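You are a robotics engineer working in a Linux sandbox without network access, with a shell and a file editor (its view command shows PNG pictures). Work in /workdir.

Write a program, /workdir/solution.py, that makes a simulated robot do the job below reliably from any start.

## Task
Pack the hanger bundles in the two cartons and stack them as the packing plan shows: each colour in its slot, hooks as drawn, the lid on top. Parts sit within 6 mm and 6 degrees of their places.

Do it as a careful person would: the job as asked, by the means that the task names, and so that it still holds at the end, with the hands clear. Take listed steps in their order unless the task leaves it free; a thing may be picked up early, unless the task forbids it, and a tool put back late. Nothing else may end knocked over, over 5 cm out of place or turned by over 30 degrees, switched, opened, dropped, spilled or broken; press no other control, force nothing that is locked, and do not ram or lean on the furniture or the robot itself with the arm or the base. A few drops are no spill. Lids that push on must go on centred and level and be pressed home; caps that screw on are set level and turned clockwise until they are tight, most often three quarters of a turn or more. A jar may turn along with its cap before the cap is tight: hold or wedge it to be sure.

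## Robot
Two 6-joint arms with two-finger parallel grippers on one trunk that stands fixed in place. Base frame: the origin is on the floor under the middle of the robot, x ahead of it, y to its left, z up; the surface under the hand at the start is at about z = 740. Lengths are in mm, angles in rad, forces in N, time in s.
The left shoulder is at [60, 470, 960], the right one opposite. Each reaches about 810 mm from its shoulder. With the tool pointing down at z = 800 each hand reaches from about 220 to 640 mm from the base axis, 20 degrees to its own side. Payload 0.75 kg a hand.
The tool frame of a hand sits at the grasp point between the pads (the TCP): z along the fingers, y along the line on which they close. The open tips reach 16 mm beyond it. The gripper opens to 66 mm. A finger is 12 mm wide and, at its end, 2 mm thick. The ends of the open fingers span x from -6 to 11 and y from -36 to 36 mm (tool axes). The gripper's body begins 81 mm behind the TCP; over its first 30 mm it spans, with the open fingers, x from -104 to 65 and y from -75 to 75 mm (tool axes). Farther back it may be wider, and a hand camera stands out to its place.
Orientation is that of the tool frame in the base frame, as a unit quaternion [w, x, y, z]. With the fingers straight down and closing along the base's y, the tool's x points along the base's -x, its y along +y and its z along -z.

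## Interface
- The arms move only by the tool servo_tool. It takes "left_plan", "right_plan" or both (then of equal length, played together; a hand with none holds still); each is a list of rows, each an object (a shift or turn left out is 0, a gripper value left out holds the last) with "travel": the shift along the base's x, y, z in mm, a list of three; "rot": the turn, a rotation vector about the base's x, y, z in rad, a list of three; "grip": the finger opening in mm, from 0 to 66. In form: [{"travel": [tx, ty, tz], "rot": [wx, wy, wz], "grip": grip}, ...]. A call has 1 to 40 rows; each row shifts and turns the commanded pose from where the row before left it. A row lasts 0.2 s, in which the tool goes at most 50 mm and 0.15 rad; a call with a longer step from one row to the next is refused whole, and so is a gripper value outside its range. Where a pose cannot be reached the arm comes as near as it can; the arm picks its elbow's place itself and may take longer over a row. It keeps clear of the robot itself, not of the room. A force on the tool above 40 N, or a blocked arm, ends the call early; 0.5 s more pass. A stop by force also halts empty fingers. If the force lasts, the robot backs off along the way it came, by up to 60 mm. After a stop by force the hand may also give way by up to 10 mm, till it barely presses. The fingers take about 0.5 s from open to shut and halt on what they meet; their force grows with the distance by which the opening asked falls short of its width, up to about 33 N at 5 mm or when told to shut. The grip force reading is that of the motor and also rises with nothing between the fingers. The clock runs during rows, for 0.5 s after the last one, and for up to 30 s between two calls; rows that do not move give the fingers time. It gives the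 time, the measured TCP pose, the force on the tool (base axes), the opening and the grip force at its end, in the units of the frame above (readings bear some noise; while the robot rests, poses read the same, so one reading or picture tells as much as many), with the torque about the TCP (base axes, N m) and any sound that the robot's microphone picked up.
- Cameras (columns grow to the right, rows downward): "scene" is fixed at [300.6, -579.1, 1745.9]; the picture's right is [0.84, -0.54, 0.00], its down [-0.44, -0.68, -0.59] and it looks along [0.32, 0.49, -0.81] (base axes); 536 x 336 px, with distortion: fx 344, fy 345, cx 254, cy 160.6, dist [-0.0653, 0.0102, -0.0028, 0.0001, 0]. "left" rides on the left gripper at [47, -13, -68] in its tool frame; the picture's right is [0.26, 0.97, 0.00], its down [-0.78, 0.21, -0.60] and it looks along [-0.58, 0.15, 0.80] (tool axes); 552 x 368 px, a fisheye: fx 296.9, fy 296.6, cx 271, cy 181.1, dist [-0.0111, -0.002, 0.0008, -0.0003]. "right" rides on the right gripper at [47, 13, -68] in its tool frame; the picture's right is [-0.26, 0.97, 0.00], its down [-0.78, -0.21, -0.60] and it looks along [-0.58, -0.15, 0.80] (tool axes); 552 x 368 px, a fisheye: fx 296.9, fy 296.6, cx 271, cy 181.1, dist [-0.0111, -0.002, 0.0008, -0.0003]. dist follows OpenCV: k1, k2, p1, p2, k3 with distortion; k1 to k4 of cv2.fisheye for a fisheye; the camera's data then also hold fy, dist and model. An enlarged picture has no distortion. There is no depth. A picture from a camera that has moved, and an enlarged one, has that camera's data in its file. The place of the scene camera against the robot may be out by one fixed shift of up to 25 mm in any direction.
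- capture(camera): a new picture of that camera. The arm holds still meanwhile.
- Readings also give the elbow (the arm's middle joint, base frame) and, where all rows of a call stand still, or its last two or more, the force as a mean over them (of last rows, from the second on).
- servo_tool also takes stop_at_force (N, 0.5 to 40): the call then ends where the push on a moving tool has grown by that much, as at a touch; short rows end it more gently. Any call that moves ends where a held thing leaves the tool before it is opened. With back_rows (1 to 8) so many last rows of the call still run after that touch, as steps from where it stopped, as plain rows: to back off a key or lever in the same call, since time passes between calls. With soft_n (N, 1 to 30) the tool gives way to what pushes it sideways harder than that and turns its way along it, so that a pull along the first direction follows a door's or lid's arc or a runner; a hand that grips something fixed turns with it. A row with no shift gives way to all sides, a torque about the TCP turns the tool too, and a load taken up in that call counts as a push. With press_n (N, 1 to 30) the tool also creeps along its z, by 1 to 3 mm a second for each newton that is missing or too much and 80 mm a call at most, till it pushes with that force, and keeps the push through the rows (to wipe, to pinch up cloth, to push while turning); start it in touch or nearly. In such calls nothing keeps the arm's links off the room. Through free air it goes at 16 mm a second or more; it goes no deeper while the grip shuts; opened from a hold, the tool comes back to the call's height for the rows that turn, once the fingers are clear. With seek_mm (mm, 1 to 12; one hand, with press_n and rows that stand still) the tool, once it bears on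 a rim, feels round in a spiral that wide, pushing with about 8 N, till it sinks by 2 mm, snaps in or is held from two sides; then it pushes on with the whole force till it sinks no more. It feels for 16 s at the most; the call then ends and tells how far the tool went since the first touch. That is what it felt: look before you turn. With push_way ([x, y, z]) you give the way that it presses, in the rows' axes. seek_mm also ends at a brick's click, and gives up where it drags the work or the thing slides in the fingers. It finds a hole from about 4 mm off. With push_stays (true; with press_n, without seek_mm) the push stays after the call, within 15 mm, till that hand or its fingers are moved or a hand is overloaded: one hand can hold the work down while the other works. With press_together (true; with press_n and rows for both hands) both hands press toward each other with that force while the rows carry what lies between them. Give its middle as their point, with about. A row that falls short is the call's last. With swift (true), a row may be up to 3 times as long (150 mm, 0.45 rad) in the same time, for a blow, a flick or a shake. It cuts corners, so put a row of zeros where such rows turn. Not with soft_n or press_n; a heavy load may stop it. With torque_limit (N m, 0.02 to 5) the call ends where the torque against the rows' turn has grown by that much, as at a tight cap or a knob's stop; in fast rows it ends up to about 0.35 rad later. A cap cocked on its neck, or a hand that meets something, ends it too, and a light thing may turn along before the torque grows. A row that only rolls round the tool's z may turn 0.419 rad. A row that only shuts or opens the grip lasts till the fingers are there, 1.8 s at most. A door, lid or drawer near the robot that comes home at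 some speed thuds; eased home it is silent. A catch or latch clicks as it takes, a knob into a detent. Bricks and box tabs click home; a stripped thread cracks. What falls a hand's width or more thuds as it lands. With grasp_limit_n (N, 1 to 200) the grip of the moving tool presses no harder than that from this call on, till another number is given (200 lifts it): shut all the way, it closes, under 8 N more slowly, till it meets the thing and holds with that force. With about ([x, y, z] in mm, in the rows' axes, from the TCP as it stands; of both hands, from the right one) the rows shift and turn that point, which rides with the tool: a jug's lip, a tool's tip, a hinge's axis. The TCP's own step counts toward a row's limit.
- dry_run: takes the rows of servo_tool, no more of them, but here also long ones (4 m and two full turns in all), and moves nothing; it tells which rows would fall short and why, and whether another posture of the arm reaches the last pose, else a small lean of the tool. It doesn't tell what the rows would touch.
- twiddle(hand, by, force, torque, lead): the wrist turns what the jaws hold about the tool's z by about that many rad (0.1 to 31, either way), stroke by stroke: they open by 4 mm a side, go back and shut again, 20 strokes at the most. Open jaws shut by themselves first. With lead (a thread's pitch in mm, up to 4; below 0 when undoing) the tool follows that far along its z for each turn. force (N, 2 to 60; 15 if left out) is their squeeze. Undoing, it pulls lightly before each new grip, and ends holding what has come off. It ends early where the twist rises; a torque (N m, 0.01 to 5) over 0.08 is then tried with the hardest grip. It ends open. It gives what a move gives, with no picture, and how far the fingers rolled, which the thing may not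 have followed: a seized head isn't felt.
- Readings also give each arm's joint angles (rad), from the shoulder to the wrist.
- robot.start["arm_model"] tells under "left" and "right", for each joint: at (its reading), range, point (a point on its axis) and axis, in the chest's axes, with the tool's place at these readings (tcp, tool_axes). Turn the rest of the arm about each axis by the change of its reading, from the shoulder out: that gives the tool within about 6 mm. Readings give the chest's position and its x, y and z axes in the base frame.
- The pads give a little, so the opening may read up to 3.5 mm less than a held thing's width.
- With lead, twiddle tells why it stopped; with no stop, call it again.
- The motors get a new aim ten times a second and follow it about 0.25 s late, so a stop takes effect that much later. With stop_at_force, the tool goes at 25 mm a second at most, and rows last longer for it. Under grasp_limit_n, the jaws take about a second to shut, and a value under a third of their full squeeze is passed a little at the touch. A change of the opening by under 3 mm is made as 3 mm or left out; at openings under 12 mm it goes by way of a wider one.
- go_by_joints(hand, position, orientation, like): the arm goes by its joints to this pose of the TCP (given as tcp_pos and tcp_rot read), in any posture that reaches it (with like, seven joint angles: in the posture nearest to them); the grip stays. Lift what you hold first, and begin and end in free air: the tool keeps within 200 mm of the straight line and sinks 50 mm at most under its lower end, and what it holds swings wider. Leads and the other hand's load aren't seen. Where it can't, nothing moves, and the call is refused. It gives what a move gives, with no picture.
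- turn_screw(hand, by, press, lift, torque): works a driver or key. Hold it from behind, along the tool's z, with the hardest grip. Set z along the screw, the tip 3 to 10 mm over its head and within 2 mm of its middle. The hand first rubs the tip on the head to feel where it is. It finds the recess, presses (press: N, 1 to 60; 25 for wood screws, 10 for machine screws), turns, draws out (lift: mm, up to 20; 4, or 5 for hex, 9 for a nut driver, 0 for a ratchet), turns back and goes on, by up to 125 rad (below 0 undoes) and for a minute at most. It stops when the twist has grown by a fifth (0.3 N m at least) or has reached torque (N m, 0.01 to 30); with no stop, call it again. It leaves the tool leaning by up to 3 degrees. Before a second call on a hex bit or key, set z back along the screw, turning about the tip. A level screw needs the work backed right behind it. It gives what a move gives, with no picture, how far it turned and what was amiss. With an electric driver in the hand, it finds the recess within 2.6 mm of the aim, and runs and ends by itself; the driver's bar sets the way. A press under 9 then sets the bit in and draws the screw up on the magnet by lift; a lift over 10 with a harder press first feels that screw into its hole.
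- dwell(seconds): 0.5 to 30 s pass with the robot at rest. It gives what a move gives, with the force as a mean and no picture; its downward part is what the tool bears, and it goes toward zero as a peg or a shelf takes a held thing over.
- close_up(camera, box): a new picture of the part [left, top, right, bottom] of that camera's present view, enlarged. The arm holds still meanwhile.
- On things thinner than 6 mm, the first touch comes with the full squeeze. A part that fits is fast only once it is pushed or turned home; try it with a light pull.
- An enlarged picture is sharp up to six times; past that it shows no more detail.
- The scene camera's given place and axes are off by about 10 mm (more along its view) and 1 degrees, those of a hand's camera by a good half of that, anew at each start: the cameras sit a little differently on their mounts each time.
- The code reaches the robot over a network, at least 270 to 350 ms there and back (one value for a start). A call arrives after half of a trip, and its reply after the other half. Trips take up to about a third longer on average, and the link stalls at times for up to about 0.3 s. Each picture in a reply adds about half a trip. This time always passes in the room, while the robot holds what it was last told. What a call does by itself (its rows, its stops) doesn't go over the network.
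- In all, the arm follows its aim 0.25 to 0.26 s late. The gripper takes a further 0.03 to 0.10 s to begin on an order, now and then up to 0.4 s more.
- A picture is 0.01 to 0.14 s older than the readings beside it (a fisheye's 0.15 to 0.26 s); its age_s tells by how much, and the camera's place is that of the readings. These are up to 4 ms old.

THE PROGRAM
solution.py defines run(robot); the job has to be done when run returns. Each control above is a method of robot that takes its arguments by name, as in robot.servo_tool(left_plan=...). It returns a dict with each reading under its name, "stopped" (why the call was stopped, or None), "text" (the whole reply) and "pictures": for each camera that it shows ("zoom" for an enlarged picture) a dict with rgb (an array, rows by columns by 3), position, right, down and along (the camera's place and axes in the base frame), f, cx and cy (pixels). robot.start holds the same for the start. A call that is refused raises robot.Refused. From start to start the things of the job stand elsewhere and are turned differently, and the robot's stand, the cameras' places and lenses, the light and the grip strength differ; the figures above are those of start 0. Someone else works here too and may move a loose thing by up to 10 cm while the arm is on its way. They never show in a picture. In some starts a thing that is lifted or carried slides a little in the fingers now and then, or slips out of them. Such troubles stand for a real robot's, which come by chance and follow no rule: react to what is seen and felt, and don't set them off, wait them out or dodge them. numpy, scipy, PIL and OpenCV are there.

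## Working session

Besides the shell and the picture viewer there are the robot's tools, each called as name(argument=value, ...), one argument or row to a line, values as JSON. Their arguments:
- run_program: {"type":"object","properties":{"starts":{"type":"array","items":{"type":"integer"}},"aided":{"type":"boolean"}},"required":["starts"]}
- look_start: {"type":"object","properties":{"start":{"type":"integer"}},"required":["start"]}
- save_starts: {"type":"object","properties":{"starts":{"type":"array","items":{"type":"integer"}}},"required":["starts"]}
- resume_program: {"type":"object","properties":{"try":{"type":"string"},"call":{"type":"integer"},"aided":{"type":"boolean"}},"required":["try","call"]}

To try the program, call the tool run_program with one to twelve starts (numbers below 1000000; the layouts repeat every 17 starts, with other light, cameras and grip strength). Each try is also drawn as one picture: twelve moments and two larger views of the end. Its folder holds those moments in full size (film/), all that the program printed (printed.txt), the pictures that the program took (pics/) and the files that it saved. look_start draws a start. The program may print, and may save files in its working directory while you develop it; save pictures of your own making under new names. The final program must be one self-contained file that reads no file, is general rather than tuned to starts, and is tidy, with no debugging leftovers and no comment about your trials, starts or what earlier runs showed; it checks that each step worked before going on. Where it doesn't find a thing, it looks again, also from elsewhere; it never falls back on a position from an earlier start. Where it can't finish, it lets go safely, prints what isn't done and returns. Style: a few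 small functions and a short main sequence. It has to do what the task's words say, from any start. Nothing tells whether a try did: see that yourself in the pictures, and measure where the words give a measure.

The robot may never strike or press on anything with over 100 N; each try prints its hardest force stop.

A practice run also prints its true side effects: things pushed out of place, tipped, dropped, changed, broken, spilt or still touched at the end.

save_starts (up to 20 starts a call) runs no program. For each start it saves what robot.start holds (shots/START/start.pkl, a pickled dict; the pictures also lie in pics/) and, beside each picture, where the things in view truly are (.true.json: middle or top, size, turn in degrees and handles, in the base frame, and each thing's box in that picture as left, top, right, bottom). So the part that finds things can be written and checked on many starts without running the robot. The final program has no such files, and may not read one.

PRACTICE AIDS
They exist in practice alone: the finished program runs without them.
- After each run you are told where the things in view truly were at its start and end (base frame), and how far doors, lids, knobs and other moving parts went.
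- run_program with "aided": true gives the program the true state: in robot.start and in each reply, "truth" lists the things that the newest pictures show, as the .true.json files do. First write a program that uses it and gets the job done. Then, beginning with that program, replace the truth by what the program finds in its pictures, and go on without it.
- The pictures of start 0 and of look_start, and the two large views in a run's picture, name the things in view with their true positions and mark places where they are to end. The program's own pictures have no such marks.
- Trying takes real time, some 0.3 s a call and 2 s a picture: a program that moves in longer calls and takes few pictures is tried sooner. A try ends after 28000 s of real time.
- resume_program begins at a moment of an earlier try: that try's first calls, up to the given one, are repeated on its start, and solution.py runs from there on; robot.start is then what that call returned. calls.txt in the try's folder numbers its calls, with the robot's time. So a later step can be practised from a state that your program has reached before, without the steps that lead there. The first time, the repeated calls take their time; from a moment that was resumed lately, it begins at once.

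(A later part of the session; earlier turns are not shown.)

```bash
cd /workdir && ls && wc -l src/*.py && cat src/80_job.py
```

```text
__pycache__
base_dev.py
build.py
core.py
dbg.py
dev.py
devlog.py
ds.py
e1.py
e2.py
e3.py
e4.py
e5.py
e6.py
e7.py
finger.pkl
fit0.py
hb.py
hw.py
lay.py
lg.sh
montage.py
o1.txt
o2.txt
offline.py
ov.py
pics
rec.py
replay.py
runs
shots
show.py
solution.py
src
src_ctx3
src_ctx4
src_ctx5
src_ctx6
src_ctx7
start0
sub.py
t1.py
t10.py
t11.py
t12.py
t13.py
t14.py
t15.py
t16.py
t17.py
t18.py
t19.py
t2.py
t20.py
t21.py
t22.py
t23.py
t24.py
t25.py
t26.py
t27.py
t28.py
t29.py
t3.py
t30.py
t31.py
t32.py
t33.py
t34.py
t35.py
t36.py
t37.py
t38.py
t39.py
t4.py
t40.py
t41.py
t42.py
t43.py
t44.py
t45.py
t46.py
t47.py
t48.py
t49.py
t5.py
t50.py
t51.py
t52.py
t53.py
t54.py
t55.py
t56.py
t57.py
t6.py
t7.py
t8.py
t9.py
v
  144 src/10_geometry.py
  172 src/20_arm.py
  154 src/30_shapes.py
  163 src/40_vision.py
  104 src/50_survey.py
   59 src/55_finding.py
  267 src/60_planning.py
   65 src/65_reading.py
  291 src/70_scene.py
  237 src/80_job.py
 1656 total


# ------------------------------------------------------------------- the job

SKIN = np.vstack([apply(T, grid(np.linspace(-1, 1, 2 + int(half_sizes(T)[0])), np.linspace(-.9, .9, 13), (-1, 1)))
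                  for T in BUNDLE.boxes])


class Grip:
    """How a bundle sits in the tapered fingers: their opening, and the stripes of its hangers in the hand's camera."""

    def __init__(self, view, bundle):
        T = inv(view.pose()) @ bundle.pose()
        points = apply(T, SKIN)
        seen = ~view.covers(points) & ~(hits(points, T @ BUNDLE.boxes) > 2).any(0) & (norm(points) < 135)
        hook = SKIN[:, 2] > 84
        self.parts = [view.project(points[part]) for part in (seen & hook, seen & ~hook) if part.sum() > 20]
        self.width, self.pattern = view.eye.width, self.stripes(view)

    def stripes(self, view):
        slope = cv2.Sobel(cv2.GaussianBlur(np.log(view.channels[..., LIGHT] + .02), (1, 5), 0), -1, 1, 0) / 8
        slope /= np.sqrt(cv2.blur(slope ** 2, (15, 15)) + 1e-4)
        return [values / norm(values) for values in (view.at(slope, pixels) for pixels in self.parts)]

    def kept(self, view):
        return abs(view.eye.width - self.width) < .5 and all(a @ b > .5 for a, b in zip(self.pattern, self.stripes(view)))


class Packer:
    """Moves things from station to station."""

    def __init__(self, scene):
        self.scene, self.grip, self.located, self.widest = scene, None, False, 0

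    def holds(self, arm, thing):
        return thing.base is arm and .55 < arm.width / thing.shape.thick < 1.5

    def steady(self, arm, thing):
        """Make sure that a thing is in the hand, and tell whether it still sits there as it was located."""
        if not self.holds(arm, thing):
            raise Trouble(f'the {thing.name} is not in the hand')
        if thing.shape is BUNDLE:
            view = self.scene.look(arm)
            self.located &= self.grip is None or self.grip.kept(view)
            self.grip = Grip(view, thing)
        return self.located

    def locate(self, arm, thing, precision):
        """Measure a carton or the lid; a bundle is known from its rack."""
        if thing.shape is not BUNDLE:
            self.scene.measure(arm, precision, thing)

    def take(self, arm, thing, grasp, station):
        scene, shape = self.scene, thing.shape
        scene.park(arm.other)
        scene.travel(arm, thing.pose() @ grasp @ shape.back, grip=shape.wide)
        self.locate(arm, thing, 1.3)
        arm.settle(thing.pose() @ grasp @ shape.back, (2.5, 2, 4))
        arm.go(thing.pose() @ grasp @ move(Z, -14), speed=16)
        self.locate(arm, thing, 1.5)
        arm.go(thing.pose() @ grasp, speed=16, grip=shape.snug)
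        arm.settle(thing.pose() @ grasp, (2, 1, 1.5))
        start, tools = thing.pose(), station.poses() @ grasp
        arm.grip(0)
        off = log(inv(arm.tool()) @ start @ grasp) * [1, 0, 1, 0, 1, 0]
        thing.base, thing.offset, self.grip, self.located = arm, exp(off) @ inv(grasp), None, True
        self.widest = max(BUNDLE.thick, arm.width + .4)
        self.steady(arm, thing)
        arm.go(tools[1], raised(tools[2], 130 * abs(grasp[2, 1])))
        self.steady(arm, thing)
        self.locate(arm, thing, 2.5)

    def put(self, arm, thing, station):
        scene, shape, exact = self.scene, thing.shape, station.base in self.scene.cartons
        if exact and shape is LID:
            scene.measure(arm, 1, station.base)  # before the lid hides it
        scene.travel(arm, station.poses()[2] @ inv(thing.offset), thing)
        for _ in range(6):
            things = [thing] * (not self.steady(arm, thing) or shape is not BUNDLE)
            things += [station.base] * (exact and shape is not LID)
            if things:
                scene.measure(arm, (1.3 if shape is BUNDLE else .9) if exact else 2.5, *things)
            self.located, tools = True, station.poses() @ inv(thing.offset)
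            if exact and shape is BUNDLE and arm.width > self.widest or not within_reach(arm.solve(tools), 4 * DEG).all():
                raise Trouble(f'the {thing.name} has slid in the fingers')
            if self.insert(arm, thing, *tools):
                self.release(arm, thing, station)
            if not self.holds(arm, thing):
                return self.leave(arm, thing, station)
            arm.go(raised(arm.tool(), max(0, (tools[1] - arm.tool())[2, 3])), tools[2])
            self.located = False
        raise Trouble(f'the {thing.name} does not go in')

    def insert(self, arm, thing, bottom, hover, top):
        """Whether a thing goes down to its place without standing on something or moving in the fingers."""
        with suppress(Trouble):
            arm.settle(top, (1.5, 3, 5), thing.offset, thing.shape.feet)
            if self.lower(arm, thing, top, hover, 50):
                arm.settle(hover, (1.5 if thing.shape is BUNDLE else .9, .9, 2.5), thing.offset, thing.shape.feet)
                if self.steady(arm, thing):
                    entered = self.wiggle(arm, thing, hover) if thing.shape is BUNDLE else hover
                    return self.lower(arm, thing, entered, bottom, 19) and self.steady(arm, thing)
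        return False

    def wiggle(self, arm, thing, hover, sway=2):
        """Sink past the tips of the teeth from side to side, so that a bundle finds its slot."""
        depths = np.linspace(5, 13, 11)
        swayed = raised(hover, -depths) @ thing.offset @ move(Y, sway * (-1) ** np.arange(11)) @ inv(thing.offset)
        arm.go(*swayed, raised(hover, -14), speed=3)
        return raised(hover, -14)

    def lower(self, arm, thing, top, bottom, stage):
        """Go down in stages of at most that many mm; False where the hand lags behind."""
        for target in np.linspace(top, bottom, 2 + int((top - bottom)[2, 3] / stage))[1:]:
            arm.go(target, speed=stage / 2)
            if ((arm.tool() - target) @ thing.offset)[2, 3] > 4 + stage / 12:
                return False
        return True

    def release(self, arm, thing, station):
        """Open the fingers; shut them again just above a bundle, which may have stayed between them."""
        arm.grip(thing.shape.loose)
        if thing.shape is BUNDLE:
            arm.go(raised(arm.tool(), DROP - (station.ways[0] - station.rest)[2, 3]))
            arm.grip(0)

    def leave(self, arm, thing, station):
        """Draw back and see that the thing sits in its place."""
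        scene, shape, stacked = self.scene, thing.shape, isinstance(station.base, Thing)
        rest = station.base.pose() @ station.rest
        thing.rest_on(station.base if shape is BUNDLE else Place(rest, JUST_PUT if stacked else SET_DOWN), rest)
        arm.go(arm.tool() @ shape.back)
        if shape is BUNDLE:
            return scene.confirm(arm, thing)
        scene.measure(arm, 1.3, thing, *[station.base] * (stacked and shape is CARTON))
        if stacked and (abs(apply(inv(station.base.pose() @ station.rest) @ thing.pose(), shape.feet) - shape.feet) > (5, 5, 4)).any():
            thing.rest_on(Place(thing.pose(), RESTING), thing.pose())
            raise Trouble(f'the {thing.name} is not seated')

    def put_aside(self, arm, thing):
        """Put a thing that is still held on a stop."""
        scene, grasp, stops = self.scene, inv(thing.offset), self.scene.stops(thing)
        ways = np.reshape([stop.poses() for stop in stops], (-1, 3, 4, 4))
        costs = reach_costs([arm], thing.shape, ways, grasp[None])[:, 0] + norm((ways[:, 0] - thing.pose())[:, :3, 3]) / 800
        usable = (stops[i] for i in np.argsort(costs) if costs[i] < np.inf and scene.fits(arm, thing, grasp, stops[i]))
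        for stop in islice(usable, 3):
            if self.holds(arm, thing):
                with suppress(Trouble):
                    arm.go(scene.open_way(thing, Station(thing, hover=0)).poses()[2] @ inv(thing.offset))
                with suppress(Trouble):
                    self.put(arm, thing, scene.open_way(thing, stop))

    def let_go(self):
        """Set down what is held, open the hands and draw them back from the things."""
        for arm in self.scene.arms:
            for thing in self.scene.things:
                if self.holds(arm, thing):
                    arm.play([{'travel': [0, 0, -10]}] * 40, stop_at_force=12)
                if thing.base is arm:
                    thing.rest_on(Place(thing.pose(), RESTING), thing.pose())
                    thing.misses = LOST
            if arm.width < BUNDLE.loose:
                arm.grip(BUNDLE.wide)
            if gaps(arm.tool()[:3, 3], self.scene.hulls()) < 10:
                with suppress(Trouble):
                    arm.go(arm.tool() @ CARTON.back)

    def bring(self, thing, goals):
        """Move a thing, by way of stops if need be, until it is in one of the goals."""
        scene, later = self.scene, []
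        for _ in range(10):
            scene.explore()
            try:
                moved, arm, grasp, (start, station, *later) = scene.next_move(thing, goals, later[:-1] + scene.stops(thing))
                self.take(arm, moved, grasp, start)
                self.put(arm, moved, station)
                if station in goals:
                    return
            except Trouble as trouble:
                print(f'{trouble}: trying again')
                for held in scene.things:
                    if held.base in scene.arms:
                        self.put_aside(held.base, held)
                self.let_go()
        raise Trouble(f'the {thing.name} is not in its place')

    def pack(self, carton, bundles):
        shoulder = self.scene.arms[int(bundles[0].pose()[1, 3] < 0)].links[:3]
        slots = list(range(7))[::1 if apply(inv(carton.pose()), [shoulder])[0, 1] < 0 else -1]
        for i, slot in enumerate(slots):
            self.bring(bundles[slot], [in_carton(carton, slot, entry) for entry in slots[i:]])

    def stack(self, lower, upper):
        self.bring(upper, [on_carton(lower, NESTED)])
        upper.base = upper.base.again(RESTING)
        lower.rest_on(upper, lower.pose())


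def share_out(plan, racks, bundles):
    """The bundles for the slots of each carton, from the rack that suits it best."""
    tiers, left = [], list(bundles)
    for colours in plan:
        rack = max(racks, key=lambda rack: (Counter(colours) & Counter(b.colour for b in left if b.base is rack)).total())
        tiers.append([])
        for colour in colours:
            tiers[-1].append(max((b for b in left if b.colour == colour), key=lambda b: b.base is rack))
            left.remove(tiers[-1][-1])
    return tiers


def do_job(scene, packer, to_do):
    """Do the steps in their order and strike each from the list."""
    tiers = share_out(scene.take_stock(), scene.racks, scene.bundles())
    lower, upper = scene.cartons
    packer.bring(lower, [on_table(*scene.stack_spot(lower, upper, scene.lid, tiers))])
    packer.pack(lower, tiers[0])
    to_do.pop(0)
    packer.stack(lower, upper)
    to_do.pop(0)
    packer.pack(upper, tiers[1])
    to_do.pop(0)
    packer.bring(scene.lid, [on_carton(upper, LID_SEAT, turn) for turn in TURNS])
    to_do.pop(0)


def run(robot):
    scene = Scene(robot)
    packer = Packer(scene)
    to_do = ['packing the lower carton', 'stacking the cartons', 'packing the upper carton', 'putting the lid on']
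    try:
        do_job(scene, packer, to_do)
    except (Trouble, robot.Refused) as trouble:
        print(f'Not done: {", ".join(to_do)} ({trouble})')
        packer.let_go()
    for arm in scene.arms:
        with suppress(Trouble):
            scene.park(arm)
```

```bash
cd /workdir && cat src/70_scene.py src/65_reading.py
```

```text
# --------------------------------------------------------------------- scene

SURENESS = {'blue': 1, 'pink': 1, None: .8, 'gold': .6, 'white': .3}  # card looks golden and the table white
AREAS = [grid((230, 950), ys, (TABLE, 900)) for ys in ((-620, 150), (-150, 620))]
JUST_FOUND = spread(50, 50, .4, .05, .05, 12)
RESTING = spread(1.5, 1.5, .4, .1, .1, .5)
JUST_PUT = spread(3, 3, 3, 1.3, 1.3, 1.2)
LOST = 3  # views in a row that must miss a thing before its place is given up


class Eyes(Planner):
    """Moves the cameras and keeps the known things and the calibration up to date from each picture."""

    def __init__(self, robot):
        super().__init__([Arm(robot, name) for name in ('left', 'right')])
        self.robot, self.camera = robot, SceneCamera(robot.start['pictures']['scene'])
        self.overview = View(robot.start['pictures']['scene'], self.camera)
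        self.survey, self.marks, self.votes = Survey(self.arms + [self.camera]), [], defaultdict(Counter)

    def travel(self, arm, T, load=None, **options):
        goal = arm.solve(T)
        held = (load.shape, load.offset) if load else ()
        path = route(arm, arm.q, goal, self.obstacles(arm, load), *held, rounds=5) if within_reach(goal, 2 * DEG) else None
        if path is None:
            raise Trouble(f'no way for the {arm.name} arm')
        arm.follow(path, **options)

    def park(self, *arms):
        for arm in arms:
            T = pointing(270, 540 * arm.side, 1100, 0)
            if norm((arm.tool() - T)[:3, 3]) > 30:
                self.travel(arm, T, grip=66)

    def aim(self, arm, point, distance, marks=()):
        """Bring a hand's camera to a new view of a point that shows much of the marks; False if there is none."""
        around, spin = RANDOM.uniform(-np.pi, np.pi, (2, 4000))
        cameras = (pose(*point, around) @ move(RY, np.arccos(RANDOM.uniform(.35, 1, 4000)))
                   @ move(Z, distance * RANDOM.uniform(.8, 1.2, 4000)) @ move(RX, np.pi) @ move(RZ, spin) @ move(RX, -.17))
        q = arm.solve(cameras @ inv(arm.mount()))
        costs = strain(q) + abs(norm((q - arm.q) * JOINT_MM) - 350) / 500
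        best = np.argsort(costs)[:min(200, np.isfinite(costs).sum())]
        best = best[gaps(np.hstack(body_points(arm, q[best])), self.obstacles(arm)).min(-1, initial=999) > 50][:80]
        screens = self.screens(arm)
        for i in sorted(best, key=lambda i: costs[i] - sum(len(m.plain(cameras[i], screens)) ** .5 for m in marks))[:3]:
            path = route(arm, arm.q, q[i], self.obstacles(arm))
            if path is not None:
                arm.follow(path, grip=66, rest=1)
                return True
        return False

    def screens(self, eye, *without):
        """Boxes that may hide things from an eye."""
        return np.vstack([arm.boxes() for arm in self.arms if arm is not eye] + [
            thing.pose() @ thing.shape.boxes for thing in self.things if thing not in without])

    def look(self, arm):
        view = View(self.robot.capture(camera=arm.name)['pictures'][arm.name], arm)
        if arm.width > 60:
            sight_fingers(self.survey, view)
        view.cover_fingers()
        return view

    def zoom(self, points):
        pixels = self.overview.project(apply(inv(self.overview.pose()), points))
        size = np.array(self.overview.covered.shape[::-1]) - 1
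        corners = [*np.clip(pixels.min(0) - 6, 0, size - 40), *np.clip(pixels.max(0) + 6, 40, size)]
        reply = self.robot.close_up(camera='scene', box=[float(value) for value in corners])
        return View(reply['pictures']['zoom'], self.camera)

    def study(self, view):
        for thing in self.things:
            too_near = thing.shape is BUNDLE and norm(thing.centre() - view.pose()[:3, 3]) < 160
            if isinstance(thing.base, Place) and not too_near and (thing.shape is not RACK or self.marks):
                self.sight(view, thing)
        return view

    def sight(self, view, thing, narrow=1, sure=0):
        """Look for a thing where it is expected and, if it is there, learn from it."""
        parts = [part for part in self.things if part.base is thing and thing.shape is RACK]
        shape = joined([part.model(part.offset) for part in [thing] + parts])
        guess, cov = self.survey.expect(view, thing.base)
        cov = cov * narrow + RESTING * (thing.shape is RACK)
        fit = Fit(view, shape, guess, cov, inv(view.pose()) @ grown(self.screens(view.eye, thing, *parts), 1.5))
        if fit.share < thing.shape.trust + sure or fit.count < 25 + 700 * sure:
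            thing.misses += len(fit.edges) > 80 and fit.share < .6 * thing.shape.trust
            if len(fit.edges) > 80 and thing.base not in self.survey.spans:
                thing.base.doubt = thing.base.doubt / 3  # search more widely next time
            return False
        self.survey.add(fit, thing.base)
        thing.misses = 0
        self.read(view, thing, view.pose() @ fit.pose @ thing.offset)
        return True

    def read(self, view, thing, T):
        """Count the votes of the marks on a thing that the view shows at that pose."""
        camera, screens = thing.pose() @ inv(T) @ view.pose(), self.screens(view.eye)
        for mark in self.marks:
            if mark.thing is thing:
                tints = view.tints(mark.plain(camera, screens))
                self.votes[mark.question].update(mark.meanings[tint] for tint in tints if tint in mark.meanings)

    def views(self, arm, things):
        """Pictures of things: from an arm as it stands, from the scene camera, and from the other arm."""
        yield self.look(arm)
        points = np.vstack([surface(thing.pose() @ thing.shape.hull, 400) for thing in things])
        yield self.zoom(points)
        marks = [Mark(thing, thing.shape.edges[::6, :3]) for thing in things]
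        target = (things[0].centre(), 280) if things[0].shape is BUNDLE else (points.mean(0), 400)
        for _ in range(4):
            if self.aim(arm.other, *target, marks):
                yield self.look(arm.other)

    def measure(self, arm, precision, *things):
        """Locate things anew, in the hand or at rest, to about that many mm."""
        holds = {thing: thing.offset for thing in things if thing.base is arm}
        for thing in things:
            thing.misses = 0
            if thing in holds:
                thing.rest_on(Place(thing.pose(), carried(inv(thing.offset), thing.shape.give)), thing.pose())
            elif thing.base in self.survey.spans:
                thing.base = thing.base.again(RESTING)
        try:
            for view in self.views(arm, things):
                for thing, hold in holds.items():
                    thing.offset = inv(thing.base.first) @ arm.pose() @ hold  # a resting arm creeps
                self.study(view)
                vague = {thing: self.survey.vagueness(thing.base, thing.shape.feet) / precision for thing in things}
                if max(vague.values()) < 1 or any(thing.misses >= LOST for thing in things):
                    break
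        finally:
            for thing in holds:
                self.survey.forget(thing.base)
                thing.rest_on(arm, thing.pose())
        self.park(arm.other)
        for thing in things:
            if thing.misses >= LOST or vague[thing] > 1.6:
                thing.misses = LOST
                raise Trouble(f'the {thing.name} is not seen where it should be')


class Scene(Eyes):
    """Finds the things and reads the plan."""

    def __init__(self, robot):
        super().__init__(robot)
        self.cartons, self.racks = ([Thing(name, shape) for _ in range(2)] for name, shape in (('carton', CARTON), ('rack', RACK)))
        self.lid, self.card = Thing('lid', LID), Thing('packing plan', CARD)
        self.stock = [*self.cartons, self.lid, self.card, *self.racks]
        self.missing, self.views_taken = list(self.stock), Counter()
        self.marks = [*band_marks(*self.cartons), *band_marks(*self.cartons[::-1]), *plan_marks(self.card)]

    def take_stock(self):
        """The carton of each tier with its colours from the back to the band."""
        for _ in range(3):
            self.explore()
            answers = {question: leader(votes) for question, votes in self.votes.items()}
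            plan = [[answers[tier, slot] for slot in range(7)] for tier in range(2)]
            if sorted(plan[0] + plan[1]) == sorted(bundle.colour for bundle in self.bundles()):
                break
            for rack in self.racks:
                self.lose(rack)
        else:
            raise Trouble('the bundles do not match the plan')
        for thing in self.cartons + self.bundles():
            thing.offset = thing.offset @ move(RZ, answers[thing] + answers['hooks'] * (thing.shape is BUNDLE))
        corners = surface(self.hulls()[len(FIXED):], 400)[:, :2]
        self.table, self.marks = np.array([corners.min(0), corners.max(0)]), []
        self.cartons.sort(key=lambda carton: (carton is answers['yellow']) != (answers['band', 0] == 'yellow'))
        for carton, name in zip(self.cartons, ('lower carton', 'upper carton')):
            carton.name = name
        return plan

    def bundles(self):
        return [thing for thing in self.stock if thing.shape is BUNDLE]

    def explore(self):
        """Look around until all things are found and read and the arms are calibrated."""
        for attempt in range(6):
            self.drop_missed()
            for thing in {mark.thing for mark in self.unread() if attempt in (2, 4)}:
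                self.lose(thing)
            if self.missing:
                self.park(*self.arms)
                for area in AREAS:
                    self.discover(self.zoom(area))
            for arm in self.arms:
                for _ in range(14):
                    if wishes := self.wishes(arm):
                        self.park(arm.other)
                        self.inspect(arm, *wishes[RANDOM.integers(len(wishes))])
            if not self.missing and not self.unread():
                return
        raise Trouble(f'cannot make out the {(self.missing or [self.unread()[0].thing])[0].name}')

    def unread(self):
        return [mark for mark in self.marks if mark.thing in self.things and leader(self.votes[mark.question]) is None]

    def wishes(self, arm):
        """Points on an arm's side that its camera should see, with the distance and the marks there."""
        wishes, unread = [], self.unread()
        if self.views_taken[arm] < 10:
            wishes += [(thing.centre(), 400) for thing in self.things if thing.shape in (CARTON, LID)]
        if self.views_taken[arm] >= 4:
            wishes += [(mark.centre(), 210 if mark.thing.shape is RACK else 350, [m for m in unread if m.thing is mark.thing])
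                       for mark in unread]
        for thing in self.missing * 2:
            anywhere = RANDOM.uniform([300, 0, 800], [850, 450, 800]) * [1, arm.side, 1]
            wishes.append((thing.centre() if thing.base else anywhere, 420))
        return [wish for wish in wishes if wish[0][1] * arm.side > -170]

    def inspect(self, arm, *wish):
        if self.aim(arm, *wish):
            self.discover(self.look(arm))
            self.views_taken[arm] += 1
            self.drop_missed()
        if self.missing:
            self.discover(self.zoom(AREAS[RANDOM.integers(2)]))

    def drop_missed(self):
        for thing in self.things:
            if thing.misses >= LOST:
                self.lose(thing)

    def lose(self, thing):
        self.missing.append(thing)
        if self.marks:
            self.survey.forget(thing.base)
            thing.base = None
        if thing.shape is RACK:
            self.stock = [other for other in self.stock if other.base is not thing]
            self.marks = [mark for mark in self.marks if mark.thing is not thing]
        elif thing.shape is CARTON:
            self.votes[thing], self.votes['yellow'] = Counter(), Counter()

    def discover(self, view):
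        self.study(view)
        search = Search(view) if self.missing else None
        for thing in self.missing:
            if thing.shape is BUNDLE:
                self.find_in_rack(view, thing)
                continue
            others = np.array([other.pose() for other in self.things] + [pose()])
            height = NESTED * any(other.base is thing and other.shape is CARTON for other in self.stock)
            places = search.racks() if thing.shape is RACK else search.places(thing.shape, height)
            free = (T for T in places if norm((T - others)[:, :2, 3]).min() > 150)
            any(self.try_place(view, thing, T) for T in islice(free, 3))

    def find_in_rack(self, view, bundle):
        """Take a lost bundle to be in the nearest free slot that shows its colour."""
        for slot in sorted(self.stops(bundle), key=lambda slot: norm(log(inv(bundle.pose()) @ slot.poses()[0]) * [1, 1, 0, 0, 0, 50])):
            if leader(self.colours(view, slot.base, slot.rest), 5) == bundle.colour:
                bundle.base, bundle.offset, bundle.misses = slot.base, slot.rest, 0
                self.missing = [other for other in self.missing if other is not bundle]
                return

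    def confirm(self, arm, bundle):
        """Look until a bundle's colour shows in its slot."""
        seen = any(leader(self.colours(view, bundle), 3) == bundle.colour for view in self.views(arm, [bundle]))
        self.park(arm.other)
        if not seen:
            bundle.misses = LOST
            raise Trouble(f'the {bundle.name} is not in its slot')

    def try_place(self, view, thing, T):
        """Take a missing thing to stand at a pose, if the view bears that out."""
        before = thing.base, thing.offset, self.stock, self.missing
        if thing.base and thing.shape is not CARD and np.cos(yaw_of(T) - yaw_of(thing.pose())) < 0:
            T = T @ move(RZ, np.pi)
        thing.base, thing.offset = Place(T, JUST_FOUND), np.eye(4)
        self.missing = [other for other in self.missing if other is not thing]
        bundles = self.bundles_in(view, thing) if thing.shape is RACK else []
        self.stock = self.stock + bundles
        if len(bundles) == 7 * (thing.shape is RACK) and self.sight(view, thing, .04, .1):
            self.marks += hook_marks(thing, bundles)
            return True
        thing.base, thing.offset, self.stock, self.missing = before
        return False

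    def bundles_in(self, view, rack):
        """Centre a rack on the seven slots in a row that most surely show bundles, and give these."""
        row = [leader(self.colours(view, rack, pose(0, k * RACK_PITCH, RACK_FLOOR)), 5) for k in range(-5, 6)]
        first = np.convolve([SURENESS.get(colour, 0) for colour in row], np.ones(7), 'valid').argmax()
        rack.base = Place(rack.pose() @ move(Y, (first - 2) * RACK_PITCH), JUST_FOUND)
        return [Thing(f'{colour} bundle', BUNDLE, rack, slot, str(colour))
                for slot, colour in zip(RACK_SLOTS, row[first:]) if colour in COLOURS]

    def colours(self, view, thing, T=np.eye(4)):
        """The colours that a view shows along the top of a bundle at that pose on a thing."""
        return Counter(view.tints(Mark(thing, apply(T, CREST), near=np.inf).plain(view.pose(), self.screens(view.eye))))


# ------------------------------------------------------------------- reading

ARC = pose(0, 0, 84.5) @ move(RY, -35 * DEG)  # where a hook's closed side joins its neck


class Mark:
    """Points on a thing whose colours are votes on a question."""

    def __init__(self, thing, points, question=None, meanings=None, avoid=(), behind=(), near=900):
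        self.thing, self.points, self.question, self.meanings, self.near = thing, points, question, meanings, near
        self.avoid, self.behind = np.reshape(avoid, (-1, 4, 4)), np.reshape(behind, (-1, 4, 4))

    def centre(self):
        return apply(self.thing.pose(), self.points).mean(0)

    def plain(self, camera, screens):
        """Those of the points, in a camera's frame, that are near enough and that nothing hides or mimics."""
        T = inv(camera) @ self.thing.pose()
        points = apply(T, self.points)
        points = points[np.isnan(hits(points, T @ self.avoid)).all(0) & (norm(points) < self.near)]
        if len(self.behind):
            points = points[(hits(points, T @ self.behind) < 0).any(0)]
        return points[~(hits(points, inv(camera) @ screens) > 2).any(0)] if len(points) else points


def band_marks(carton, other):
    """On which side a carton has its band, and which carton has the yellow one."""
    for turn in TURNS:
        points = apply(move(RZ, turn), grid(range(-110, 111, 20), -91, (80, 95)))
        yield Mark(carton, points, carton, {'yellow': turn, 'green': turn, 'gold': np.pi - turn})
        yield Mark(carton, points, 'yellow', {'yellow': carton, 'green': other})


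def plan_marks(card):
    """The band and the seven colours of each tier, and which way the hooks are drawn."""
    rows = 36 + 30.2 * np.arange(7)[::-1]
    for tier, x in enumerate((-158, -9.5)):
        strip = grid(x + np.array([-39, -36, 88, 91]), 0, (16, 20, 24, 28))
        yield Mark(card, apply(CARD_LEAN, strip), ('band', tier), {c: c for c in ('yellow', 'green')})
        for slot, z in enumerate(rows):
            drawing = grid(x + np.arange(-15, 16, 5), 0, (z + 4, z + 7))
            yield Mark(card, apply(CARD_LEAN, drawing), (tier, slot), {c: c for c in COLOURS})
        for turn in TURNS:
            hooks = grid(x + np.cos(turn) * np.array([2.8, 4]), 0, rows + 17.3)
            yield Mark(card, apply(CARD_LEAN, hooks), 'hooks', dict.fromkeys(('blue', 'pink', 'gold'), turn), near=410)


def hook_marks(rack, bundles):
    """On which side each hook is closed: there its colour shows, on the open side what lies behind."""
    sides = [(bundle, turn, bundle.offset @ move(RZ, turn) @ ARC) for bundle in bundles for turn in TURNS]
    for bundle, turn, T in sides:
        avoid = [other @ box((0, 22), (-10, 10), (-4.5, 4.5)) for _, _, other in sides if other is not T]
        avoid += [b.offset @ grown(part, 1.2) for b in bundles if b.colour == bundle.colour for part in BUNDLE.boxes]
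        behind = [b.offset @ grown(part, -1) for b in bundles if b.colour != 'white' for part in BUNDLE.boxes]
        meanings = {colour: turn if colour == bundle.colour else np.pi - turn for colour in COLOURS}
        yield Mark(rack, apply(T, grid((8, 11, 14, 17), (-6, -3, 0, 3, 6), 0)), bundle, meanings, avoid,
                   behind if bundle.colour == 'white' else (), 450)


def leader(votes, lead=12):
    """The answer that has a clear lead, or None."""
    (first, most), (_, second) = (votes.most_common(2) + [(None, 0)] * 2)[:2]
    return first if most >= lead + 1.5 * second else None
```

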